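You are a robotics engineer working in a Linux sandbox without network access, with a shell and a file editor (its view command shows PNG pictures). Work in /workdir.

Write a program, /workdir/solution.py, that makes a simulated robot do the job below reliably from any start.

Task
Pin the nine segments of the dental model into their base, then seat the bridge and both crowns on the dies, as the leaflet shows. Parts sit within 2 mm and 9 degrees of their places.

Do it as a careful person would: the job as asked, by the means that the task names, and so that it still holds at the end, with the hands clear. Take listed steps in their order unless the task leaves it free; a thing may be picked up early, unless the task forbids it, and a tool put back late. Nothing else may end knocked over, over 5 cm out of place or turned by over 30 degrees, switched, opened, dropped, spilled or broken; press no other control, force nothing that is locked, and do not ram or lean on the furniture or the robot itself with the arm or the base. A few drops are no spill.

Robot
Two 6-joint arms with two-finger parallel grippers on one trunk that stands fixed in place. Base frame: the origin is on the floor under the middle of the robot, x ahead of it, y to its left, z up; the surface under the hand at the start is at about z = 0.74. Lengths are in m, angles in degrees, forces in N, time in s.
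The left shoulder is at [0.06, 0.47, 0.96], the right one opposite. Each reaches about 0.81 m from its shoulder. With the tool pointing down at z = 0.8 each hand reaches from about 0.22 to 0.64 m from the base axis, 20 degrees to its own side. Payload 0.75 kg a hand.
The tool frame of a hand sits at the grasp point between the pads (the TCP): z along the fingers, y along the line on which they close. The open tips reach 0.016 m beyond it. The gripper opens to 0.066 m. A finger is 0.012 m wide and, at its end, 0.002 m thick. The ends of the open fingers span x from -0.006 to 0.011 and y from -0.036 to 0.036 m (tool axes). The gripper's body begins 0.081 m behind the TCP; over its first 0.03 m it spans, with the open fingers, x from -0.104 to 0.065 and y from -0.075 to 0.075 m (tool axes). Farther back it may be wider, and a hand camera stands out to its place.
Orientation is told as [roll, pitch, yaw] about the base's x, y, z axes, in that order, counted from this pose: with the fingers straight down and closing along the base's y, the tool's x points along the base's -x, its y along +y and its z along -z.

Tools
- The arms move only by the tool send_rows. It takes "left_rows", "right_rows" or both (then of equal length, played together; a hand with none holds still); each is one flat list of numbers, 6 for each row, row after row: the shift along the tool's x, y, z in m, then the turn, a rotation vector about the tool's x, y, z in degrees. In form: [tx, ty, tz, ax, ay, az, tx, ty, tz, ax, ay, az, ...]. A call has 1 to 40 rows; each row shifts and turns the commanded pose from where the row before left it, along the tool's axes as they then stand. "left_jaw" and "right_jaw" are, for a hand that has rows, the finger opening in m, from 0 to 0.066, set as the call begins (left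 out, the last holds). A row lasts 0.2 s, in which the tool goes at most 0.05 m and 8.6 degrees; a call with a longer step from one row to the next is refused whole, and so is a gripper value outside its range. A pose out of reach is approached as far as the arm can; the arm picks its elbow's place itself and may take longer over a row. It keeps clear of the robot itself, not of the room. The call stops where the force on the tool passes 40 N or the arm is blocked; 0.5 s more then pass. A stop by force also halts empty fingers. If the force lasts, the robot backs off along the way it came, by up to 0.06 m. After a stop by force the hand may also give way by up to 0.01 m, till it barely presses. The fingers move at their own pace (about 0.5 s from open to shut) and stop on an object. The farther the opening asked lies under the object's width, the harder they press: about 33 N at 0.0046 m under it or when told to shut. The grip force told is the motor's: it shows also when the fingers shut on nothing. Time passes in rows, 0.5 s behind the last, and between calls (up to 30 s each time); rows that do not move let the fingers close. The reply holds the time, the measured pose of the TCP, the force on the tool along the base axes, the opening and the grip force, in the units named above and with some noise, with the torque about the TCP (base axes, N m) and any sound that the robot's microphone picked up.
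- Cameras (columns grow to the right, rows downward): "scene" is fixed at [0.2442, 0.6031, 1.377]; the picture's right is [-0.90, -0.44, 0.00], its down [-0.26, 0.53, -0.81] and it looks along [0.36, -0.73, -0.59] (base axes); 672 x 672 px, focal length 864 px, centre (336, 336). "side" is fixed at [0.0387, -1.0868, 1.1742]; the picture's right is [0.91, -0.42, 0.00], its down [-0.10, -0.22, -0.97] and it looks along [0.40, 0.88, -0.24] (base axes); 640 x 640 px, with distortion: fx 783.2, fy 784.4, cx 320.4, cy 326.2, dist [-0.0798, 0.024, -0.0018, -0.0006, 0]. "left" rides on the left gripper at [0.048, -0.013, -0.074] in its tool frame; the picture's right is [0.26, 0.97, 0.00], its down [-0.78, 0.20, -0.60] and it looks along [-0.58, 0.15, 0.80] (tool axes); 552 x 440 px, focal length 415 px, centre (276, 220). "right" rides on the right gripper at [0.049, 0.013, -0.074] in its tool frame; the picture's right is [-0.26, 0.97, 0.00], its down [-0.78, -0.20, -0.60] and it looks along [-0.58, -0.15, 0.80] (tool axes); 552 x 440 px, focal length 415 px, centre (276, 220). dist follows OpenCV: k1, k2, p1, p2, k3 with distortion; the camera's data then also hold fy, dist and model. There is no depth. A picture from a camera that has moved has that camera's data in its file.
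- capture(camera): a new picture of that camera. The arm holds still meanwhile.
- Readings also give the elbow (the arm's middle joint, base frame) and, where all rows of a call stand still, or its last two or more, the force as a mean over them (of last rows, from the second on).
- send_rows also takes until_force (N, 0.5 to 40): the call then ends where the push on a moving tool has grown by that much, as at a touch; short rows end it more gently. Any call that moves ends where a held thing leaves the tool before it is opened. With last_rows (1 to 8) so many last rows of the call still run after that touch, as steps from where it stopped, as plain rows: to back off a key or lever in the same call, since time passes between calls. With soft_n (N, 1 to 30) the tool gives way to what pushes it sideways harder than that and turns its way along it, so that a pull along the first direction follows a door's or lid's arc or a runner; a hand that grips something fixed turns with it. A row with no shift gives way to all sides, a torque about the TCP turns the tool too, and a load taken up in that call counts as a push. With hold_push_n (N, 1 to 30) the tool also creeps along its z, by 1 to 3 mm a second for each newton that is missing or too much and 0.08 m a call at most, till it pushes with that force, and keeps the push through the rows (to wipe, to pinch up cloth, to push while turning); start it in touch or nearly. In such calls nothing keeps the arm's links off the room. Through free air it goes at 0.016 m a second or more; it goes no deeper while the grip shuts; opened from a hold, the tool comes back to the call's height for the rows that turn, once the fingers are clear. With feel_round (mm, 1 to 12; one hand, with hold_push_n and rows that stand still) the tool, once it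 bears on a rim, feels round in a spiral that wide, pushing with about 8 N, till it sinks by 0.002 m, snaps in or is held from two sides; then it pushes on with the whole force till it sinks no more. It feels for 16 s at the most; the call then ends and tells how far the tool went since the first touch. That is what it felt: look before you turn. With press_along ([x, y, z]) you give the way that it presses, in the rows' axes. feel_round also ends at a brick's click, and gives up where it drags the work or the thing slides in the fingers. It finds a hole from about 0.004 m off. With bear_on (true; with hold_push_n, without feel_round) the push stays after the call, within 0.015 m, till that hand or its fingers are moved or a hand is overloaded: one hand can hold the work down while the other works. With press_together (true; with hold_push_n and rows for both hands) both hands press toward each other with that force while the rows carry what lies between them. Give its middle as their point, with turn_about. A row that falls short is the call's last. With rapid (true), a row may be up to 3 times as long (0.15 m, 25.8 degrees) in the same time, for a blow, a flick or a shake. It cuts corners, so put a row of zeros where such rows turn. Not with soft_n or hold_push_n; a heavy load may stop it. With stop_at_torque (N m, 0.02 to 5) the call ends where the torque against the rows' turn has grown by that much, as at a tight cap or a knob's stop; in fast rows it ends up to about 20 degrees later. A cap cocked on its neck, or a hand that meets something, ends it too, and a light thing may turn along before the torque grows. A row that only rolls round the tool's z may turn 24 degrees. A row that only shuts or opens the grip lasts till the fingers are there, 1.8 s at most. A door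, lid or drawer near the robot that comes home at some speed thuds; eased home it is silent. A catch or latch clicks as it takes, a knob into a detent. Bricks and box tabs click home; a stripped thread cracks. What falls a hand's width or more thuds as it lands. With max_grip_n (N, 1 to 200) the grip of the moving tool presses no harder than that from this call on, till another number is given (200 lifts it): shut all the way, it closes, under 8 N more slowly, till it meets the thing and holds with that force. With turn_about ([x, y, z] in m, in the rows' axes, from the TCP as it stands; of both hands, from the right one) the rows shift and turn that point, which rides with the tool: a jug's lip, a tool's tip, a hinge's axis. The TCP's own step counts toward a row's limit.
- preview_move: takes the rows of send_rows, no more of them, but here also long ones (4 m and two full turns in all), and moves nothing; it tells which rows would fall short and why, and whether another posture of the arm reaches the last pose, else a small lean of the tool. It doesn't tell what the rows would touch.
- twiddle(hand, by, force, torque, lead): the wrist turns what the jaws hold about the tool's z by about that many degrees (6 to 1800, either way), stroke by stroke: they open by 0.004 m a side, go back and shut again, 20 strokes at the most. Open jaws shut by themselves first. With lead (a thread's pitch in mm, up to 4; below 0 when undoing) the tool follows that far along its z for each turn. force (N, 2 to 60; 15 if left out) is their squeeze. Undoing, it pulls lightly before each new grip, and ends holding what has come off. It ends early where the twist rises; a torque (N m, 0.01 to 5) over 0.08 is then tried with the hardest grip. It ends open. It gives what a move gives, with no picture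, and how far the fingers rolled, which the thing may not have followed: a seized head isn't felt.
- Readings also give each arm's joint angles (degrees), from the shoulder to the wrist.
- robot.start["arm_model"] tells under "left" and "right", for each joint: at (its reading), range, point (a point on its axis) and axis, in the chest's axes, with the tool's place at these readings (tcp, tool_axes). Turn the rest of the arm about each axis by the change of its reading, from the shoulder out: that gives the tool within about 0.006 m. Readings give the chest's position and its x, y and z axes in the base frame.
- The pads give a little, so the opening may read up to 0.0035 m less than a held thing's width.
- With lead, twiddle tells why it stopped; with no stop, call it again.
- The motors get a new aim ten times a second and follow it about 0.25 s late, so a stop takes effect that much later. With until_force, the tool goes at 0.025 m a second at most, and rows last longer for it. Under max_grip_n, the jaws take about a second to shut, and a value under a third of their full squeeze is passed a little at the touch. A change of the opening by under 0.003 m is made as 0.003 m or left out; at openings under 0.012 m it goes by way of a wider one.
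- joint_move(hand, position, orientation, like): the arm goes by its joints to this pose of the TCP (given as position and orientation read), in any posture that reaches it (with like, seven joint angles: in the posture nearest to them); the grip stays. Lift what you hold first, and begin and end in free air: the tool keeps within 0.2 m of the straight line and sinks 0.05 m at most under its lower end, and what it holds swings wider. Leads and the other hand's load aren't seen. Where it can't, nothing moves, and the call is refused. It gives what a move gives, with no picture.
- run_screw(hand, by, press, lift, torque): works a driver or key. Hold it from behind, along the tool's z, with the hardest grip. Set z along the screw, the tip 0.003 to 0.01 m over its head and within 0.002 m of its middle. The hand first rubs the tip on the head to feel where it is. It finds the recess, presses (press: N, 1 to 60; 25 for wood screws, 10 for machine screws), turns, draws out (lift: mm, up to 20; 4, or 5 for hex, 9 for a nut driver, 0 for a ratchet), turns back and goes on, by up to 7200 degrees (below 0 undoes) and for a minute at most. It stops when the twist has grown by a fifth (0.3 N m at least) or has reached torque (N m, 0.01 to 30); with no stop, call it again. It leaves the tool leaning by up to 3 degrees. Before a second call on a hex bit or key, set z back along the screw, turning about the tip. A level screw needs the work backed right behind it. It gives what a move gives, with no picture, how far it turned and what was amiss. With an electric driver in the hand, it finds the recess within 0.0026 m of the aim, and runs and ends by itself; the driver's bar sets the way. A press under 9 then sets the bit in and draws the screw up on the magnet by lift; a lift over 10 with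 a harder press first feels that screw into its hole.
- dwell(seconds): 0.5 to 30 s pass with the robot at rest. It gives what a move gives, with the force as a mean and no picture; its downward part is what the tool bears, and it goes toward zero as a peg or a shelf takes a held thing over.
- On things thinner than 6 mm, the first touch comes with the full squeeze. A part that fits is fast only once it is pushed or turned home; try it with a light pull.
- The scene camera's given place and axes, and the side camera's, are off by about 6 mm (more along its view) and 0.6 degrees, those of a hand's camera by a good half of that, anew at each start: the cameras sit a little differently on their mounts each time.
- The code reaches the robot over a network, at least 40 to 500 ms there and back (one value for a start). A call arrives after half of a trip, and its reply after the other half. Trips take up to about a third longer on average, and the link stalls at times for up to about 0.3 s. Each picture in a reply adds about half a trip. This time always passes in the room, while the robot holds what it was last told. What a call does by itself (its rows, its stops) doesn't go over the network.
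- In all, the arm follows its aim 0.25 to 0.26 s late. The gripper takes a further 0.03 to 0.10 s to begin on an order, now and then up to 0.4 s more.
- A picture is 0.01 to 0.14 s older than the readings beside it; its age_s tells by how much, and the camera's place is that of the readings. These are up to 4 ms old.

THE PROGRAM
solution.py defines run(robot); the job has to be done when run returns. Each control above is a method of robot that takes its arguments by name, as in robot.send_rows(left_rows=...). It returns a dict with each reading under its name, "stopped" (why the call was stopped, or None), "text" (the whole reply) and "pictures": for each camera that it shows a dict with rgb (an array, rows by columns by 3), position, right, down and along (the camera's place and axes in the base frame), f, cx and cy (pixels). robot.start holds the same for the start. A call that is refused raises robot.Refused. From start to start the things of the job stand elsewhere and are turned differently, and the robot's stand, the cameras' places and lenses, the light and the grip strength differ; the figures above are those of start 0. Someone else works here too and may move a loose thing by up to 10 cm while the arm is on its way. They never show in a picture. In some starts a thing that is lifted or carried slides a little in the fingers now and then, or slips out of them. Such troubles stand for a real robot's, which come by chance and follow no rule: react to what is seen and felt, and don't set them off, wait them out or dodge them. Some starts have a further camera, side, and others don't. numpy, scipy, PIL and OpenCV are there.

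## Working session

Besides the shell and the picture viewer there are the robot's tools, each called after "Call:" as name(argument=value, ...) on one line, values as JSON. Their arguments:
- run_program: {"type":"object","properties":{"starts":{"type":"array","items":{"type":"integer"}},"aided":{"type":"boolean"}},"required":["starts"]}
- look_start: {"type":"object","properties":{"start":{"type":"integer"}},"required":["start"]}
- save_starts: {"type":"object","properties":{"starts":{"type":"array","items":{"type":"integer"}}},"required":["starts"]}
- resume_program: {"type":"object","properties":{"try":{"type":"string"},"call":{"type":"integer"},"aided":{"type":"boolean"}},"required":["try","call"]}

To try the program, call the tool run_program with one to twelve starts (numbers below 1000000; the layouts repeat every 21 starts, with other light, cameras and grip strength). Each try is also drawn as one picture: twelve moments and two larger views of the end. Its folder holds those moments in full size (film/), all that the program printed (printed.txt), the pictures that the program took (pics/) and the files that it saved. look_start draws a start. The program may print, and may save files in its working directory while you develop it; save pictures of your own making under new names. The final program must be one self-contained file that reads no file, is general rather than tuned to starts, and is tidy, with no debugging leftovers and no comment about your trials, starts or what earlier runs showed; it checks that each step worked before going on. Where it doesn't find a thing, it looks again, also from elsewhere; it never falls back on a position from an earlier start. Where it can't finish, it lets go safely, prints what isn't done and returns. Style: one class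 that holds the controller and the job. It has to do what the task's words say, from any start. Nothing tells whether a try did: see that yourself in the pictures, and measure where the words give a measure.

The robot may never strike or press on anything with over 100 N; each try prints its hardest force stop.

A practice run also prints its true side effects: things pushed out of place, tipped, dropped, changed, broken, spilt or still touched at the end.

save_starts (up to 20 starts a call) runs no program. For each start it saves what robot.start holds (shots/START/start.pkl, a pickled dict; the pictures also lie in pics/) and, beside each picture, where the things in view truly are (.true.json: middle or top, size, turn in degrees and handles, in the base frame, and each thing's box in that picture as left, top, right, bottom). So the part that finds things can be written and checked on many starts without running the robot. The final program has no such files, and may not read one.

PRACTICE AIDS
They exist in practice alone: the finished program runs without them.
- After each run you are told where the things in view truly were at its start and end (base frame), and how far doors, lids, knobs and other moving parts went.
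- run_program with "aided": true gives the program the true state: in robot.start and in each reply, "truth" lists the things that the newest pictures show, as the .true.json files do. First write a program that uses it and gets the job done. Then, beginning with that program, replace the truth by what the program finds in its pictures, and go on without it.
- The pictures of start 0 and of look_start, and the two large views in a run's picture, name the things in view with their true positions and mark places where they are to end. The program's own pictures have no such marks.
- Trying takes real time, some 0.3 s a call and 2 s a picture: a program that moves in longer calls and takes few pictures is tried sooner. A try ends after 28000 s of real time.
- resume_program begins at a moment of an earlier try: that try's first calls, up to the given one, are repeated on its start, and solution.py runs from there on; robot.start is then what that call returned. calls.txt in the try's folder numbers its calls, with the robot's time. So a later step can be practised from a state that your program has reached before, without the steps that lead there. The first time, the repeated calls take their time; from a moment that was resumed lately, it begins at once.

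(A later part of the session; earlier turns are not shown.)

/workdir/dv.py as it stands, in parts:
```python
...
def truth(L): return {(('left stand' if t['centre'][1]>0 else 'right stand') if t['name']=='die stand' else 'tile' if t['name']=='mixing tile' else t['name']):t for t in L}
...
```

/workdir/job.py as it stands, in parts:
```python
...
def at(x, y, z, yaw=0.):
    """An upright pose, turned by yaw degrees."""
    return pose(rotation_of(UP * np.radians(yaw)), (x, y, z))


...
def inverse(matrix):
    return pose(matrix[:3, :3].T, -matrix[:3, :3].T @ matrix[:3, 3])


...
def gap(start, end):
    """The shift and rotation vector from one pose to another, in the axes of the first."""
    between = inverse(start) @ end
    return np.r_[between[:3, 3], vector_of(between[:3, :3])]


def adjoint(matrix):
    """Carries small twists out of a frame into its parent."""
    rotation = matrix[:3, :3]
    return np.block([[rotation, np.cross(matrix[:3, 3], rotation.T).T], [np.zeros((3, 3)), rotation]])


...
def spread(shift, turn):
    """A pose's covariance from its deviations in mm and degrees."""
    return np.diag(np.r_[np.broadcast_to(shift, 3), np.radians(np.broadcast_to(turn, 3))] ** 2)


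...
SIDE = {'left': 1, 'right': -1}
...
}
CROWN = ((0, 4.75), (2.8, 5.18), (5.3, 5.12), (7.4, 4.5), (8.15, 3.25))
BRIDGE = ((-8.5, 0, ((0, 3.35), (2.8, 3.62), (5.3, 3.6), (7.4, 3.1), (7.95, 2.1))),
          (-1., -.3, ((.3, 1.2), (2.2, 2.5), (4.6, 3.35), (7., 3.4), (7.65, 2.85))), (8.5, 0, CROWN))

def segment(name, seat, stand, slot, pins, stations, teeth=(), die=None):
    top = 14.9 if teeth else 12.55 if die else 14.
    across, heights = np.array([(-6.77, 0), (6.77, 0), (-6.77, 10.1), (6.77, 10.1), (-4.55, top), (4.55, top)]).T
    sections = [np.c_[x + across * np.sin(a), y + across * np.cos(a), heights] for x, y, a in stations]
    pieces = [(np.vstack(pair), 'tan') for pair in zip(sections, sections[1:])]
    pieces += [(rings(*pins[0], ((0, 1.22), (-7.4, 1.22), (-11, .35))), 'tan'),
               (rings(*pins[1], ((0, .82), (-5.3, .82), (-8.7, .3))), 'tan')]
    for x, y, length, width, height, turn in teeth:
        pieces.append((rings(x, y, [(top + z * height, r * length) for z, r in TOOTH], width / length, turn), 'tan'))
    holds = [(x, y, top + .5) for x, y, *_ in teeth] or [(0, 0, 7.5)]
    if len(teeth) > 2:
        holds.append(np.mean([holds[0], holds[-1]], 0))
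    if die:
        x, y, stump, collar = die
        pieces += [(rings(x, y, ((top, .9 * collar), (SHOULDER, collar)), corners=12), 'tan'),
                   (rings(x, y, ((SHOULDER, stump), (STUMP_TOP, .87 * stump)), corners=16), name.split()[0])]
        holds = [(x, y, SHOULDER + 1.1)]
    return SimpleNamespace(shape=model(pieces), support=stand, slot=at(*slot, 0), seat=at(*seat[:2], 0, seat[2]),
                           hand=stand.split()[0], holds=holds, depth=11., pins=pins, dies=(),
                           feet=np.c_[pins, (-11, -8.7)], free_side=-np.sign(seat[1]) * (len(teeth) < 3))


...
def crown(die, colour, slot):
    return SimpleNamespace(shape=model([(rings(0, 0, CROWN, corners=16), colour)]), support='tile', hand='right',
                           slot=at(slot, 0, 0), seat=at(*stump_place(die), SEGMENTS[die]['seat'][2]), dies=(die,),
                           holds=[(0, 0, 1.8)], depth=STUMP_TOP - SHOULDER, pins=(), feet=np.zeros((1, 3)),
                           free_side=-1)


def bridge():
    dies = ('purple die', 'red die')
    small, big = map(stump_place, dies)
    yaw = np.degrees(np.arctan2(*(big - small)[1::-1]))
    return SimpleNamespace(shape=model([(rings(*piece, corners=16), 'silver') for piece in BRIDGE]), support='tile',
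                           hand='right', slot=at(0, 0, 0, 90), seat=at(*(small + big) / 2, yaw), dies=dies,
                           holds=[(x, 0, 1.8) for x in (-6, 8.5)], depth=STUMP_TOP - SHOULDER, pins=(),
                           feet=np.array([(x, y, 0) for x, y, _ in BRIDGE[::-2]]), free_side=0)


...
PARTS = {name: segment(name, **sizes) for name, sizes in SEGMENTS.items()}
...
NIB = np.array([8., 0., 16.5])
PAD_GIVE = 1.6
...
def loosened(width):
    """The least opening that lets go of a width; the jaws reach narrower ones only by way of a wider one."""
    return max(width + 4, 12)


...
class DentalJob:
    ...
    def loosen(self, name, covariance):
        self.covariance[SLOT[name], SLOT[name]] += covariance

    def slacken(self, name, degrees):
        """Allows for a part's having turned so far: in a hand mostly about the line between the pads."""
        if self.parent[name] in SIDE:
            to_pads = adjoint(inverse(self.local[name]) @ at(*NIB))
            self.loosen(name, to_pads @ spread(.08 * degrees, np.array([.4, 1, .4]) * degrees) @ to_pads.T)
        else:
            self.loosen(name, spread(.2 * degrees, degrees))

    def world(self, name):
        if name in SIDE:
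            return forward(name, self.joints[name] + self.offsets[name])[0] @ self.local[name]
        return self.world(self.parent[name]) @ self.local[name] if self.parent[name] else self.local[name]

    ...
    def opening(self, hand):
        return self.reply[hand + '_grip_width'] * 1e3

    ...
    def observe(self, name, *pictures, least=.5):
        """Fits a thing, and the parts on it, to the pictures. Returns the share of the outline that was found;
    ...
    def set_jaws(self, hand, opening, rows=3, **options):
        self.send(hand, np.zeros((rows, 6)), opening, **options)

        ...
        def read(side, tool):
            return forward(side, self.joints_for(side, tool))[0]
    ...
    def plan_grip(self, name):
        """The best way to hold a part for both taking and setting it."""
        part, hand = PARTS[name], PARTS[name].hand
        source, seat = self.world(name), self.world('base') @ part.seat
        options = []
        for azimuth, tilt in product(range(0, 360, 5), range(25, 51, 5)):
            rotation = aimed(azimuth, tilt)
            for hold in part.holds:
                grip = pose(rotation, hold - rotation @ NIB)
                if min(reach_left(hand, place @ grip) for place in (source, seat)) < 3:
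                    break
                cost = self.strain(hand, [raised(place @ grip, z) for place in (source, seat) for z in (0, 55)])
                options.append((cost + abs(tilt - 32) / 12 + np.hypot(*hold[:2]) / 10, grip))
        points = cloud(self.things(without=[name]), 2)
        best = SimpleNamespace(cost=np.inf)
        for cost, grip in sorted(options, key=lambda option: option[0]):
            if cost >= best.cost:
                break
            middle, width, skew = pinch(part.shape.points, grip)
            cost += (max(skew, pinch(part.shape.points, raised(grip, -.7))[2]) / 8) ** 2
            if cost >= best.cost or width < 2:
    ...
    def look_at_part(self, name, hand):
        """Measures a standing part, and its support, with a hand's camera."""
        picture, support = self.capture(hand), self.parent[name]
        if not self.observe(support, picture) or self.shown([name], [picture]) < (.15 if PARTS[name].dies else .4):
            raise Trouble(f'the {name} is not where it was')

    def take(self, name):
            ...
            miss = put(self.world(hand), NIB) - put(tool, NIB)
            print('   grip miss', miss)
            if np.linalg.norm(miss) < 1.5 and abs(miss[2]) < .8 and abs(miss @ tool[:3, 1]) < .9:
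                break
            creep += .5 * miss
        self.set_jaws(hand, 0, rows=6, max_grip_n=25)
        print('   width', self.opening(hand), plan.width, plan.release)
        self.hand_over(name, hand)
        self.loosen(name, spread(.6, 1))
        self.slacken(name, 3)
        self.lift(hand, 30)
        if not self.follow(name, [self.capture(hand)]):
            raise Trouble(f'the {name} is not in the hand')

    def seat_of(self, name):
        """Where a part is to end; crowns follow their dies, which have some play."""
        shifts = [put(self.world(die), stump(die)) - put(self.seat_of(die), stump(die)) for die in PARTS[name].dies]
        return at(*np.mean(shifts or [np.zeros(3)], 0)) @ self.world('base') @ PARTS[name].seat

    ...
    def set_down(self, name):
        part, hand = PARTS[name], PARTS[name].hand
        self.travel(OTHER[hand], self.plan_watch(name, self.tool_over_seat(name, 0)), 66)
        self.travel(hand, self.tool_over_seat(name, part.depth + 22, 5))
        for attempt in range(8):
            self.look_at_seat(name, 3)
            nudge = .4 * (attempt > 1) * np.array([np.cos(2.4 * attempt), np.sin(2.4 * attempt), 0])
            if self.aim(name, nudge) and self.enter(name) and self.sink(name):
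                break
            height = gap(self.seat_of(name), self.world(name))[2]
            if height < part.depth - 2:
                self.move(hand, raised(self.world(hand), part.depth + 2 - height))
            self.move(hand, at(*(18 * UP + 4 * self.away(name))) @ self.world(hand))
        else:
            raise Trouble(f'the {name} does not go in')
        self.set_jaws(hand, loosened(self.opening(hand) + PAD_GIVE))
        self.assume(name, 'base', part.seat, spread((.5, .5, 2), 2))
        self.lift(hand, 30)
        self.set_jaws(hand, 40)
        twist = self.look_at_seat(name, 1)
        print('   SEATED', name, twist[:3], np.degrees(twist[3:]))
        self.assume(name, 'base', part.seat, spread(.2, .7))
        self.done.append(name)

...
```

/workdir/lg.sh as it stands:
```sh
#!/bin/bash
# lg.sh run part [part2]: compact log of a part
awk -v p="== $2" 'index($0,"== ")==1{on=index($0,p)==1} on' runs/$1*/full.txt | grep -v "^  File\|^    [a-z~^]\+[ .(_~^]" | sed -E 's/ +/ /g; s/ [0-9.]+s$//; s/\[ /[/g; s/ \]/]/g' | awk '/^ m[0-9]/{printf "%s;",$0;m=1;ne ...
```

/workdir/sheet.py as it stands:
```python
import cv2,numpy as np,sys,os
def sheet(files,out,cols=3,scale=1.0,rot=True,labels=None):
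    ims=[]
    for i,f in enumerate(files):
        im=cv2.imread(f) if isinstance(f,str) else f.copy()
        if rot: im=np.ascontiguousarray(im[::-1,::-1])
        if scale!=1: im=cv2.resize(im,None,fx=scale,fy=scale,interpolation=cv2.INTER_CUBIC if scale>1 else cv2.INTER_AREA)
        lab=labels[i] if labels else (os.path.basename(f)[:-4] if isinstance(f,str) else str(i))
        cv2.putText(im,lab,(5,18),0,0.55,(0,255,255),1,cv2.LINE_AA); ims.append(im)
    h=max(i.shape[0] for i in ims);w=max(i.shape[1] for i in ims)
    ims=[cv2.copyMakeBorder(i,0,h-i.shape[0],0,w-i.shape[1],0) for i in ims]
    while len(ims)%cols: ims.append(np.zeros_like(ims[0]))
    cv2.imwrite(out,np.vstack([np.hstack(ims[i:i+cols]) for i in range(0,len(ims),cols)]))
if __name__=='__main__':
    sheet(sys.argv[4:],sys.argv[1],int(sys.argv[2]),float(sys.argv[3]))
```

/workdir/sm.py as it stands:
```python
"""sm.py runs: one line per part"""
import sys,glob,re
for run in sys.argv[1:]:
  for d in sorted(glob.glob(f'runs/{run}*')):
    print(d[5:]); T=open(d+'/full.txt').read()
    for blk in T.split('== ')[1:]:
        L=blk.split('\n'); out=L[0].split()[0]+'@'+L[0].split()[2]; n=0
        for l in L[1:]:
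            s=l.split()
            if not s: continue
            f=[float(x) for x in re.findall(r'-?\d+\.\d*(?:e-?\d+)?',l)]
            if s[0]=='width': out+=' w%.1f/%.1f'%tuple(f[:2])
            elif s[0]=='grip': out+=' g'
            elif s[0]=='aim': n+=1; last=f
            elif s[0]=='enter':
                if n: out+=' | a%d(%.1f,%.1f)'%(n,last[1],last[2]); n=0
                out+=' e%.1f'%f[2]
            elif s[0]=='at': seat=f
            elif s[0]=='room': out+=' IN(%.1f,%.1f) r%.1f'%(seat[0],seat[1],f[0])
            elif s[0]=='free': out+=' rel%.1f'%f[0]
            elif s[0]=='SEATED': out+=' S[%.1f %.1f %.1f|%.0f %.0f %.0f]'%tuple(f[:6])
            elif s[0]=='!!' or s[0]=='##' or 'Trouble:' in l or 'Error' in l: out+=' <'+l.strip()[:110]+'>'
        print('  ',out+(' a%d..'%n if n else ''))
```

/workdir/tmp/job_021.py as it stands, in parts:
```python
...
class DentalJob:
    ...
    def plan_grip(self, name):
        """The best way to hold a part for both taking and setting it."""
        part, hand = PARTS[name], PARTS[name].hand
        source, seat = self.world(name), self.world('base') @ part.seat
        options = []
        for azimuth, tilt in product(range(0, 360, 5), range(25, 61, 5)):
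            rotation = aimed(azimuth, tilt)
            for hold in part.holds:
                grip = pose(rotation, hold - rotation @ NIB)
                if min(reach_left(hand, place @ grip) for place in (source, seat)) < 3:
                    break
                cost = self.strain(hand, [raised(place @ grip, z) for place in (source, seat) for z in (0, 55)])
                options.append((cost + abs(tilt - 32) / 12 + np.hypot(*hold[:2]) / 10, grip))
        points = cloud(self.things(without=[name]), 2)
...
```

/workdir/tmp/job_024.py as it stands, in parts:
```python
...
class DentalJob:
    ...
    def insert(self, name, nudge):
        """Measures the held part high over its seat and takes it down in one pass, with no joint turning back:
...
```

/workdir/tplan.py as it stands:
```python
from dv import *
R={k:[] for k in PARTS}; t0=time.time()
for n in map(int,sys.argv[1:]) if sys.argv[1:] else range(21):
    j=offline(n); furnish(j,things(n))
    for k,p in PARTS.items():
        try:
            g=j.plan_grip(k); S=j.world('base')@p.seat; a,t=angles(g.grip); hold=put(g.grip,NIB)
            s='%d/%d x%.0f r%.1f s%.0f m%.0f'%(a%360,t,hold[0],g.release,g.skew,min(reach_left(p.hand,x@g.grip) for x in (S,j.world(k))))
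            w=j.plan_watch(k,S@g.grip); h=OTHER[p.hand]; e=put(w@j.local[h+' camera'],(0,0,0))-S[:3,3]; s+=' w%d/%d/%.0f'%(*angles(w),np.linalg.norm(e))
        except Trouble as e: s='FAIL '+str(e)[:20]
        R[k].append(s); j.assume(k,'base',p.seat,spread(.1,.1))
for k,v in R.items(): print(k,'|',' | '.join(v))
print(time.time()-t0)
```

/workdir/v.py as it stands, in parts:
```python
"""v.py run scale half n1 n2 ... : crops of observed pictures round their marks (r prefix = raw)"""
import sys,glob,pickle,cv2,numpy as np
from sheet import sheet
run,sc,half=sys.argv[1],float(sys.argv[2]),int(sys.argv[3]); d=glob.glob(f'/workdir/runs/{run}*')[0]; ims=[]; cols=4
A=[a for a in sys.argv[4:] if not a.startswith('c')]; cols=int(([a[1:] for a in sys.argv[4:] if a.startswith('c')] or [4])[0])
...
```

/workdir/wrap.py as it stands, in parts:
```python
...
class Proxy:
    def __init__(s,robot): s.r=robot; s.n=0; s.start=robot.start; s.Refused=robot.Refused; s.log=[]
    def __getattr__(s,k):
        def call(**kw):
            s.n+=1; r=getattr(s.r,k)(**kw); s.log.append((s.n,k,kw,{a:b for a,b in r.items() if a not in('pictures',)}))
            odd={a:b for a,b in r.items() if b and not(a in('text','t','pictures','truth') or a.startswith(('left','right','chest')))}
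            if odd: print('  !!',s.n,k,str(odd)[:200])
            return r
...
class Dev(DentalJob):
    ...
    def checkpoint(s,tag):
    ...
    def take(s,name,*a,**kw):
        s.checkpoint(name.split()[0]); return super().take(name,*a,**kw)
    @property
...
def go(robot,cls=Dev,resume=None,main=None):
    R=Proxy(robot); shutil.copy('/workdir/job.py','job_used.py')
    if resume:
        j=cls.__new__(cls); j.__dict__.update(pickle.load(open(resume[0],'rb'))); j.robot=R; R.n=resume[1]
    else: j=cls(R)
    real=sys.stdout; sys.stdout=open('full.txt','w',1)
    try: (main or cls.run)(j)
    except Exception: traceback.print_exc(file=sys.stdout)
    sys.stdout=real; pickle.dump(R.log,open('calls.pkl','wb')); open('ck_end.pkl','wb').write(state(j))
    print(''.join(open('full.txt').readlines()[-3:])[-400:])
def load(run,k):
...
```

View /workdir/tmp/a.png

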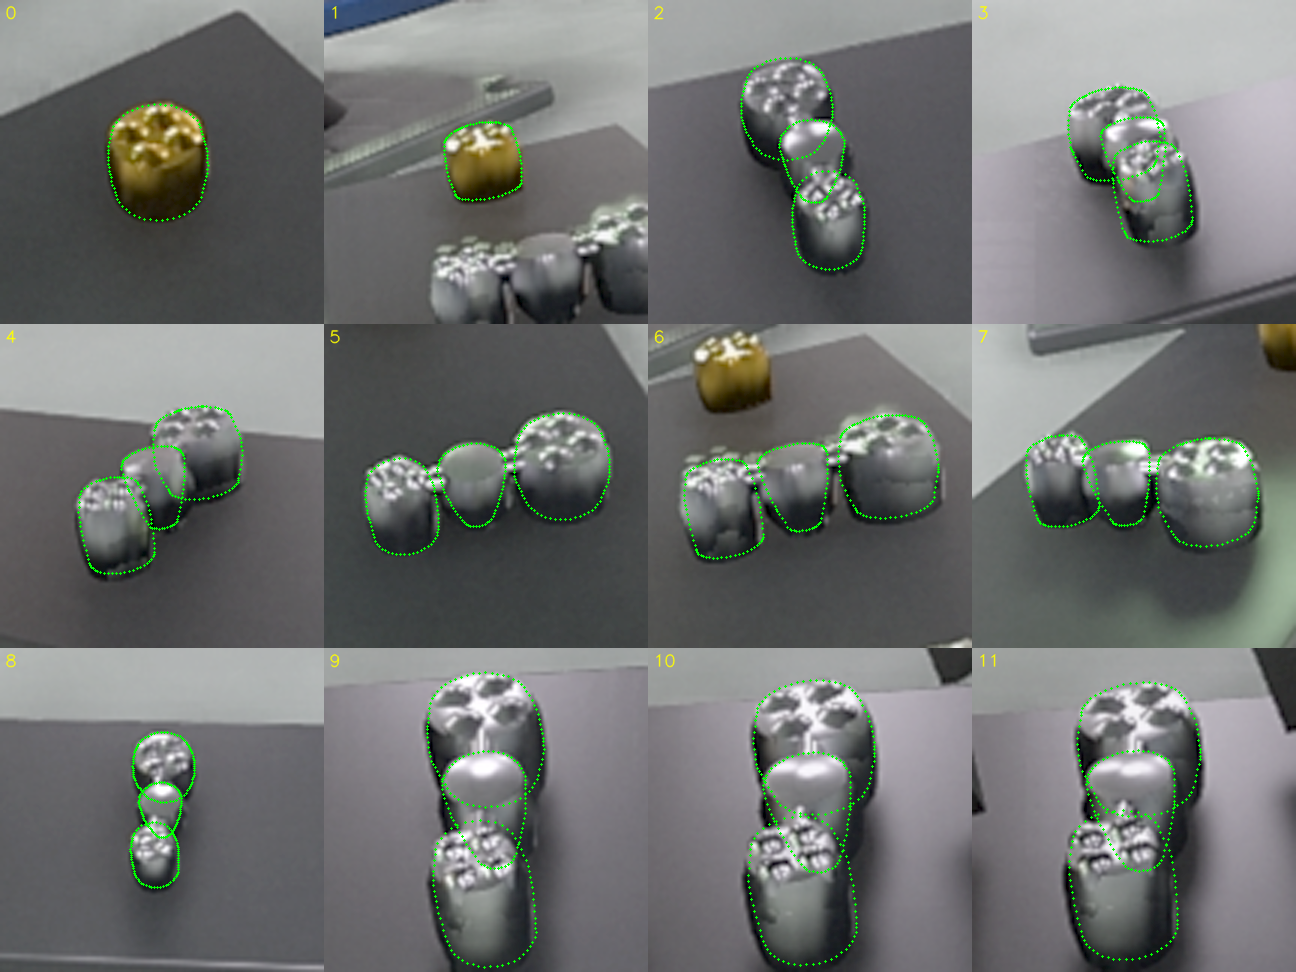

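```bash
cd /workdir; python3 - <<'E'
s=open('job.py').read()
s=s.replace("(-1., -.3, ((.3, 1.2), (2.2, 2.5), (4.6, 3.35), (7., 3.4), (7.65, 2.85)))","(-1., -.3, ((.3, 1.4), (2.2, 2.8), (4.6, 3.55), (6.8, 3.45), (7.5, 2.9)))")
s=s.replace("CROWN = ((0, 4.75), (2.8, 5.18), (5.3, 5.12), (7.4, 4.5), (8.15, 3.25))","CROWN = ((0, 4.7), (2.8, 5.12), (5.3, 5.05), (7.4, 4.5), (8.15, 3.25))")
s=s.replace("if not self.observe(support, picture) or","if not self.observe(support, picture, least=.4) or")
open('job.py','w').write(s)
E
```

```text
(no output)
```

Call:
resume_program(try="025_start5", call=657, aided=true)

```text
start 5: the program ran to its end; ended at 1045 s after 238 calls; force stops 0; side effects: none; picture: runs/029_start5/film.png
truly, at the start (base frame, m): front teeth segment middle [0.399, 0.18, 0.768], turned -53.0 degrees; canine segment middle [0.425, 0.142, 0.768], turned -53.0 degrees; premolar segment middle [0.378, -0.136, 0.768], turned -81.0 degrees; blue die middle [0.396, -0.244, 0.767], turned -81.0 degrees; green die middle [0.445, 0.114, 0.767], turned -53.0 degrees; purple die middle [0.384, -0.171, 0.767], turned -81.0 degrees; bare ridge segment middle [0.401, -0.277, 0.763], turned -81.0 degrees; red die middle [0.367, 0.217, 0.767], turned -53.0 degrees; back molar segment middle [0.39, -0.207, 0.767], turned -81.0 degrees; gold crown middle [0.533, -0.115, 0.75], turned -124.0 degrees; white crown middle [0.483, -0.19, 0.75], turned -124.0 degrees; silver bridge middle [0.508, -0.153, 0.75], turned -34.0 degrees; die stand middle [0.406, 0.166, 0.751], turned -53.0 degrees; die stand middle [0.39, -0.207, 0.751], turned -81.0 degrees; mixing tile middle [0.508, -0.153, 0.743], turned -124.0 degrees
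truly, at the end (base frame, m): front teeth segment middle [0.517, -0.034, 0.79], turned -75.0 degrees; canine segment middle [0.523, -0.015, 0.79], turned -144.0 degrees; premolar segment middle [0.533, -0.009, 0.79], turned -157.0 degrees; blue die middle [0.546, -0.005, 0.789], turned -168.0 degrees; green die middle [0.559, -0.003, 0.789], turned -176.0 degrees; purple die middle [0.529, -0.05, 0.789], turned -27.0 degrees; bare ridge segment middle [0.537, -0.053, 0.785], turned -19.0 degrees; red die middle [0.546, -0.056, 0.789], turned -12.0 degrees; back molar segment middle [0.56, -0.057, 0.789], turned -5.0 degrees; gold crown middle [0.546, -0.005, 0.803], turned -167.0 degrees; white crown middle [0.558, -0.003, 0.803], turned -167.0 degrees; silver bridge middle [0.538, -0.053, 0.803], turned -19.0 degrees; mixing tile middle [0.508, -0.153, 0.743], turned -124.0 degrees; leaflet middle [0.774, -0.03, 0.873], turned -82.0 degrees; die stand middle [0.406, 0.166, 0.751], turned -53.0 degrees; die stand middle [0.387, -0.208, 0.751], turned -81.0 degrees
  o355 c894r+895l white 0.77/66 [-0.1 -0.  -0. ] [-0.4  1.1 -0.4] 0.6s
   at seat [-0.41  0.21  0.09] [-0.12  0.3   0.03]
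   SEATED white crown [-0.41  0.21  0.09] [-0.12  0.3   0.03]
```

```bash
cd /workdir; python3 sm.py 029; for p in silver gold white; do ./lg.sh 029 $p | grep -v "base\|tile\|^ m\|way\|aim\|grip" | sed -E 's/^ o[0-9]+ //' | cut -c1-100; done | head -90
```

```text
029_start5
   silver@657 g w9.2/10.0 | a7(0.3,-0.2) e-2.0 IN(-0.7,0.5) r0.0 S[-0.4 0.6 0.0|1 1 -1]
   gold@720 g g w9.0/10.0 | a4(-0.1,0.1) e-1.0 e-1.0 | a2(0.2,-0.1) e-4.4 IN(1.4,1.2) r0.9 S[-0.6 0.6 -0.2|3 0 1]
   white@801 g g w8.9/10.0 | a7(0.4,0.1) e-0.8 e-3.0 IN(2.1,-0.2) r2.2 | a3(-0.2,-0.1) e-2.5 IN(2.1,-0.7) r0.0 S[-0.4 0.2 0.1|-0 0 0]
== silver call 657 t 761.7
 shown silver 0.32/66
 shown silver 0.34/108
 shown silver 0.29/122
 shown silver 0.30/120
 width 9.2 9.951969236302336 0.0
c674r silver 0.73/95 [-0.4 1.3 -0.9] [1.6 -0.2 0.6]
c674r silver 0.69/95 [-0.5 1.3 -0.9] [2.1 -0. 0.4]
c674r silver FAIL 0.49/98 [0. 0. 0.] [0. 0. 0.]
c677r+678l silver 0.78/122 [-1. -0.2 0.8] [-0.2 0.2 0.4]
c677r+678l silver 0.78/122 [-1.1 -0.2 0.9] [-0.3 0.1 0.4]
c677r+678l silver 0.80/122 [-1.1 -0.2 0.9] [0.3 0.3 0.3]
 at seat [-4.63 0.96 27.3] [-0.21 0.65 0.5]
c691r+692l silver 0.64/117 [0. 0. -0.1] [0.5 -0.9 0.2]
c691r+692l silver 0.67/117 [0. 0.2 -0.1] [2.6 -0.7 0.]
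c691r+692l silver 0.68/119 [0.1 0.1 -0.1] [1.2 -0.3 0.1]
 at seat [-0.22 0.36 6.87] [2.69 -0.88 0.13]
 enter [0.07 0.72 -1.98 0.07 0.71 -1.99]
c709r+710l silver 0.61/94 [-0. 0.1 0.] [-0.5 0.5 -0.4]
c709r+710l silver 0.65/93 [0. 0.1 0.1] [-1. 0.5 -0.5]
c709r+710l silver 0.66/92 [-0. 0.1 0.] [-1.6 0.6 -0.4]
 at seat [-0.71 0.46 2.99] [-1.04 0.64 -0.33]
 room 0.0
c712r+713l silver 0.56/90 [-0. -0. 0.] [-0.8 -0.1 0.2]
c712r+713l silver 0.66/91 [0. -0.1 0.] [-2.6 -0.1 0.3]
c712r+713l silver 0.61/91 [0.1 -0.2 0.1] [-3.4 -0.2 0.4]
 at seat [-0.17 0.01 1.26] [-3.93 0.63 -0.31]
c719r+720l silver 0.70/95 [-0. 0.1 0.1] [0.2 0.5 -0.4]
c719r+720l silver 0.68/95 [-0.1 0.3 0.2] [0.3 1.1 -2.]
c719r+720l silver 0.70/95 [-0.3 0.4 0.5] [-0.1 1.9 -2.6]
 at seat [-0.37 0.56 0.02] [1.14 1.12 -0.77]
 SEATED silver bridge [-0.37 0.56 0.02] [1.14 1.12 -0.77]
== gold call 720 t 837.7
 shown gold 0.95/37
 shown gold 0.84/72
 shown gold 0.59/73
 shown gold 0.44/74
 shown gold 0.47/74
 width 9.0 10.006719725055092 0.9608391768673293
c752r gold FAIL 0.50/43 [0. 0. 0.] [0. 0. 0.]
c752r gold 0.52/42 [0.4 0.9 0.2] [-3. 5.6 0.1]
c752r gold 0.52/43 [1.2 1.2 0.7] [-2.9 6. 1.1]
c755r+756l gold 0.78/48 [0.3 0.1 -0.1] [1. -2.2 0.3]
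c755r+756l gold 0.87/45 [0.2 0.1 -0.] [-0.7 -1. 0.1]
 at seat [-2.32 -1.05 24.87] [-0.56 -1.79 0.16]
c764r+765l gold 0.77/48 [-0. 0.1 -0.3] [1.3 -2.2 -0.1]
c764r+765l gold 0.79/48 [0.2 0.2 -0.3] [2.9 -4.5 -0.3]
c764r+765l gold 0.79/46 [0.6 0.3 -0.] [3.4 -4.8 -0.1]
 at seat [0.2 -1.5 7.2] [1.05 -2.33 0.04]
 enter [-0.59 0.56 -1.04]
 enter [-0.36 0.85 -1.]
c775r+776l gold 0.71/38 [0.2 0. 0.1] [0.3 -0.5 0.]
c775r+776l gold 0.68/38 [0.2 0. 0.1] [0.5 -0.9 0.2]
c775r+776l gold 0.77/35 [0.4 0.1 0.3] [0.4 -0.9 0.6]
 at seat [0.77 -1.1 4.67] [-0.21 -1.14 0.09]
c779r+780l gold 0.84/49 [0. -0.1 0.1] [-0.2 0.4 0.8]
 at seat [-3.26 -2.12 25.64] [-0.5 -0.69 0.97]
c789r+790l gold 0.81/46 [0.1 0.2 -0.] [0.8 -0.3 0.3]
 at seat [-0.62 -0.65 7.37] [0.53 -0.45 0.56]
 enter [-0.43 -1.85 -4.38]
c793r+794l gold FAIL 0.48/26 [0. 0. 0.] [0. 0. 0.]
c793r+794l gold FAIL 0.45/29 [0. 0. 0.] [0. 0. 0.]
c793r+794l gold 0.60/36 [0.3 0.8 0.2] [-5.5 -0.7 -0.9]
 at seat [1.38 1.18 0.73] [-4.64 -1.73 -0.32]
 room 0.853118662083902
c800r+801l gold 0.60/74 [-0. 0. 0.] [0.4 0.2 0.]
c800r+801l gold 0.68/74 [-0. 0.1 0.1] [1.3 0.5 0.9]
c800r+801l gold 0.53/63 [2.8 -0.7 -1.6] [-14.2 -19.6 1.8]
 at seat [-0.55 0.59 -0.25] [2.86 0.38 1.02]
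 SEATED gold crown [-0.55 0.59 -0.25] [2.86 0.38 1.02]
== white call 801 t 932.2
 shown white 1.00/38
 shown white 0.95/73
 shown white 0.62/60
 shown white 0.49/60
 shown white 0.52/60
 width 8.9 9.973146186003103 1.0460312544120511
c823r white 0.83/48 [0.5 1.2 -0.6] [-0.2 -0.8 -0.1]
c826r+827l white 0.63/55 [0.5 0.1 0.] [0.5 -1.5 -0.2]
c826r+827l white 0.62/54 [0.6 0.1 0.] [1. -1.9 -0.3]
c826r+827l white 0.68/53 [1.1 0.2 0.4] [0.5 -0.7 -0.3]
 at seat [-2.45 -3.36 25.19] [-0.11 -1.86 0.07]
c840r+841l white 0.78/53 [0.2 0.1 0.2] [-0.3 2. -0.]
c840r+841l white 0.75/52 [0.2 0.2 0.3] [-0.4 3.6 0.2]
c840r+841l white 0.77/52 [0.3 0.2 0.4] [-0.2 4.5 0.3]
 at seat [-0.12 0.07 7.66] [-0.6 1.78 0.07]
c845r+846l white 0.74/52 [0.2 0. 0.1] [0.3 -0.3 -0.]
c845r+846l white 0.74/52 [0.4 0. 0.2] [0.4 -1. 0.2]
c845r+846l white 0.74/52 [0.6 0.1 0.2] [0.3 -2. 1.3]
 at seat [-0.56 -1.15 9.95] [0.1 -0.33 -0.1]
```

```bash
cd /workdir
./lg.sh 029 white | grep -v "tile\|way\|grip\|shown" | sed -E 's/^ o[0-9]+ //' | cut -c1-100 | grep -v " base " | awk '/^c[0-9]/{l=$0;next} /^ m/{next} {if(l)print l; l=""; print}' | tail -n +4 | head -60; python3 v.py 029 4 40 826 827 840 841 860 861 c4
```

```text
 at seat [-2.45 -3.36 25.19] [-0.11 -1.86 0.07]
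 aim 4.0 [0.67 0.44] [0.68] height 3.7
 aim 2.343718260076573 [1.03 -0.43] [0.99] height 2.9
c840r+841l white 0.77/52 [0.3 0.2 0.4] [-0.2 4.5 0.3]
 at seat [-0.12 0.07 7.66] [-0.6 1.78 0.07]
 aim 0.0 [-0.21 -0.94] [1.02] height 0.7
c845r+846l white 0.74/52 [0.6 0.1 0.2] [0.3 -2. 1.3]
 at seat [-0.56 -1.15 9.95] [0.1 -0.33 -0.1]
 aim 0.0 [-0.3 0.22] [0.49] height 3.1
 aim 2.892729590859393 [1.04 0.17] [0.91] height 5.3
 aim 0.0 [0.79 -0.07] [0.65] height 1.1
 aim 0.0 [0.39 0.1] [0.26] height 0.9
 enter [0.04 0.52 -0.79]
 enter [-0.28 0.08 -2.96]
c862r+863l white 0.74/24 [1.2 0. 0.6] [2.7 -16.8 -0.1]
 at seat [2.14 -0.16 3.43] [2.79 -17.22 0.12]
 room 2.1928074811726432
c865r+866l white 0.52/29 [0.5 -0. 0.4] [-2.9 -6.9 -0.7]
 at seat [1.92 -1.66 4.09] [2.43 -20.5 -0.79]
c869r+870l white 0.85/52 [-0.5 -0.2 -0.5] [-4.2 13.7 -4.8]
 at seat [-2.44 -3.21 23.24] [-1.07 -6.85 -5.9]
 aim 4.0 [1.92 -0.06] [1.77] height 5.4
c878r+879l white 0.72/50 [-1.3 -0.1 0.] [0.7 11.7 2.1]
 at seat [-0.42 -1.09 6.9] [-0.66 5.77 0.25]
 aim 0.0 [0.37 0.57] [0.6] height -0.1
 aim 0.0 [-0.18 -0.1] [0.35] height 3.0
 enter [-1.53 0.2 -2.47]
c884r+885l white 0.54/29 [-0.6 -0. 0.2] [-4.3 1.6 1.8]
 at seat [2.09 -0.65 3.54] [0.02 -0.5 -0.01]
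 room 0.0
c887r+888l white FAIL 0.39/40 [0. 0. 0.] [0. 0. 0.]
 at seat [1.23 -0.82 1.5] [0.77 -1.45 0.19]
c894r+895l white 0.77/66 [-0.1 -0. -0.] [-0.4 1.1 -0.4]
 at seat [-0.41 0.21 0.09] [-0.12 0.3 0.03]
 SEATED white crown [-0.41 0.21 0.09] [-0.12 0.3 0.03]Traceback (most recent call last):
  File "/workdir/v.py", line 7, in <module>
    n=int(a.lstrip('r')); raw=cv2.resize(pickle.load(open(f'{d}/obs/p{n:03d}.pkl','rb'))['rgb'][...,::-1],None,fx=2,fy=2,interpolation=cv2.INTER_CUBIC); im=cv2.imread(f'{d}/obs/d{n:03d}.jpg')
                                                     ~~~~^^^^^^^^^^^^^^^^^^^^^^^^^^^^^^
FileNotFoundError: [Errno 2] No such file or directory: '/workdir/runs/029_start5/obs/p860.pkl'
```

```bash
cd /workdir; python3 v.py 029 4 40 r840 840 r841 841 r862 862 r863 863 r884 884 r885 885 c4
```

```text
(no output)
```

View /workdir/tmp/a.png

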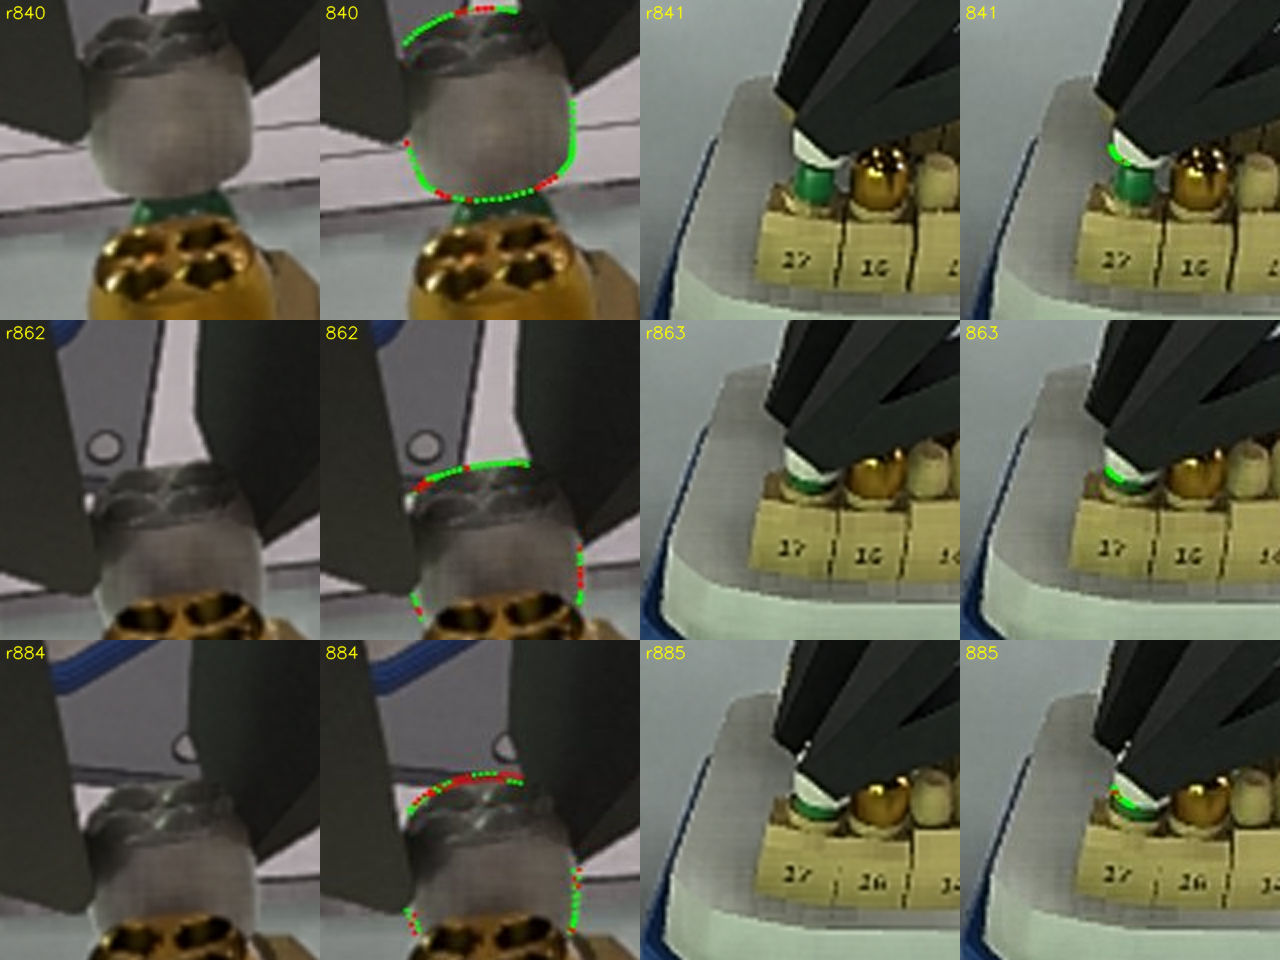

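```bash
cd /workdir; python3 - <<'E'
s=open('job.py').read()
s=s.replace('''        if self.parent[name] in SIDE:
            to_pads = adjoint(inverse(self.local[name]) @ at(*NIB))
            self.loosen(name, to_pads @ spread(.08 * degrees, np.array([.4, 1, .4]) * degrees) @ to_pads.T)
        else:
            self.loosen(name, spread(.2 * degrees, degrees))
''','''        turns = PARTS[name].give * degrees
        if self.parent[name] in SIDE:
            to_pads = adjoint(inverse(self.local[name]) @ at(*NIB))
            self.loosen(name, to_pads @ spread(.06 * degrees, turns * [.4, 1, .4]) @ to_pads.T)
        else:
            self.loosen(name, spread(.15 * degrees, turns))
''')
s=s.replace("pins=pins, dies=(),","pins=pins, dies=(), give=np.ones(3),")
s=s.replace("free_side=-1)","free_side=-1, give=np.array([.08, .25, .08]))")
s=s.replace("BRIDGE[::-2]]), free_side=0)","BRIDGE[::-2]]), free_side=0,\n                           give=np.array([.2, .6, .8]))")
s=s.replace("product(range(0, 360, 5), range(25, 51, 5))","product(range(0, 360, 5), range(25, 61, 5))")
s=s.replace("cost + abs(tilt - 32) / 12 + np.hypot","cost + abs(tilt - 32) / 12 + max(tilt - 45, 0) ** 2 / 25 + np.hypot")
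s=s.replace("        self.loosen(name, spread(.6, 1))\n","        self.loosen(name, spread(.6, .3))\n")
s=s.replace("        self.set_jaws(hand, loosened(self.opening(hand) + PAD_GIVE))\n","        print('   free', gap(self.seat_of(name), self.world(name))[2])\n        self.set_jaws(hand, loosened(self.opening(hand) + PAD_GIVE))\n")
open('job.py','w').write(s)
s=open('wrap.py').read()
s=s.replace("            if odd: print(","""            for a,b in truth(r.get('truth') or []).items():
                c=np.array(b['centre'])*1e3; o=s.seen.get(a); s.seen[a]=c,b['yaw']
                if o is not None and a!=s.now and (np.linalg.norm(c-o[0])>3.5 or abs((b['yaw']-o[1]+180)%360-180)>5): print('  ## moved',s.n,a,o,'->',c,b['yaw'],b.get('tilt'))
            if odd: print(""")
s=s.replace("s.log=[]","s.log=[]; s.seen={a:(np.array(b['centre'])*1e3,b['yaw']) for a,b in truth(robot.start.get('truth') or []).items()}; s.now=None")
s=s.replace("s.checkpoint(name.split()[0]); return","s.checkpoint(name.split()[0]); s.robot.now=name; return")
s=s.replace("print(''.join(open('full.txt').readlines()[-3:])[-400:])","print(open('full.txt').readlines()[-1][-120:])")
open('wrap.py','w').write(s)
E
cat > solution.py <<'E'
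import sys; sys.path.insert(0,'/workdir')
from wrap import *
def run(robot): go(robot)
E
python3 tplan.py 0 1 9 11 14 19 20 | grep "^red\|^green\|^white" | sed -E 's/ w-?[0-9]+\/[0-9]+\/[0-9]+//g'; du -sh runs; df -h . | tail -1
```

```text
red die | 325/45 x-0 r0.0 s1 m38 | FAIL there is no way to h | 325/45 x-0 r0.0 s1 m38 | 325/45 x-0 r0.0 s1 m38 | 325/45 x-0 r0.0 s1 m38 | 325/45 x-0 r0.0 s1 m38 | 325/45 x-0 r0.0 s1 m38
green die | FAIL there is no way to h | 135/35 x1 r1.2 s0 m37 | 90/45 x1 r2.6 s0 m20 | 90/45 x1 r2.6 s0 m18 | 135/35 x1 r1.2 s0 m31 | 150/40 x1 r0.2 s1 m45 | 85/50 x1 r2.1 s3 m17
white crown | 190/40 x-0 r0.0 s0 m31 | 200/40 x0 r1.0 s1 m48 | 200/40 x0 r1.0 s1 m48 | 185/40 x-0 r0.0 s1 m30 | 175/45 x-0 r0.1 s1 m21 | FAIL there is no way to h | 200/40 x0 r1.0 s1 m48
2.1G	runs
/dev/vda        252G  3.8G   78G   5% /
```

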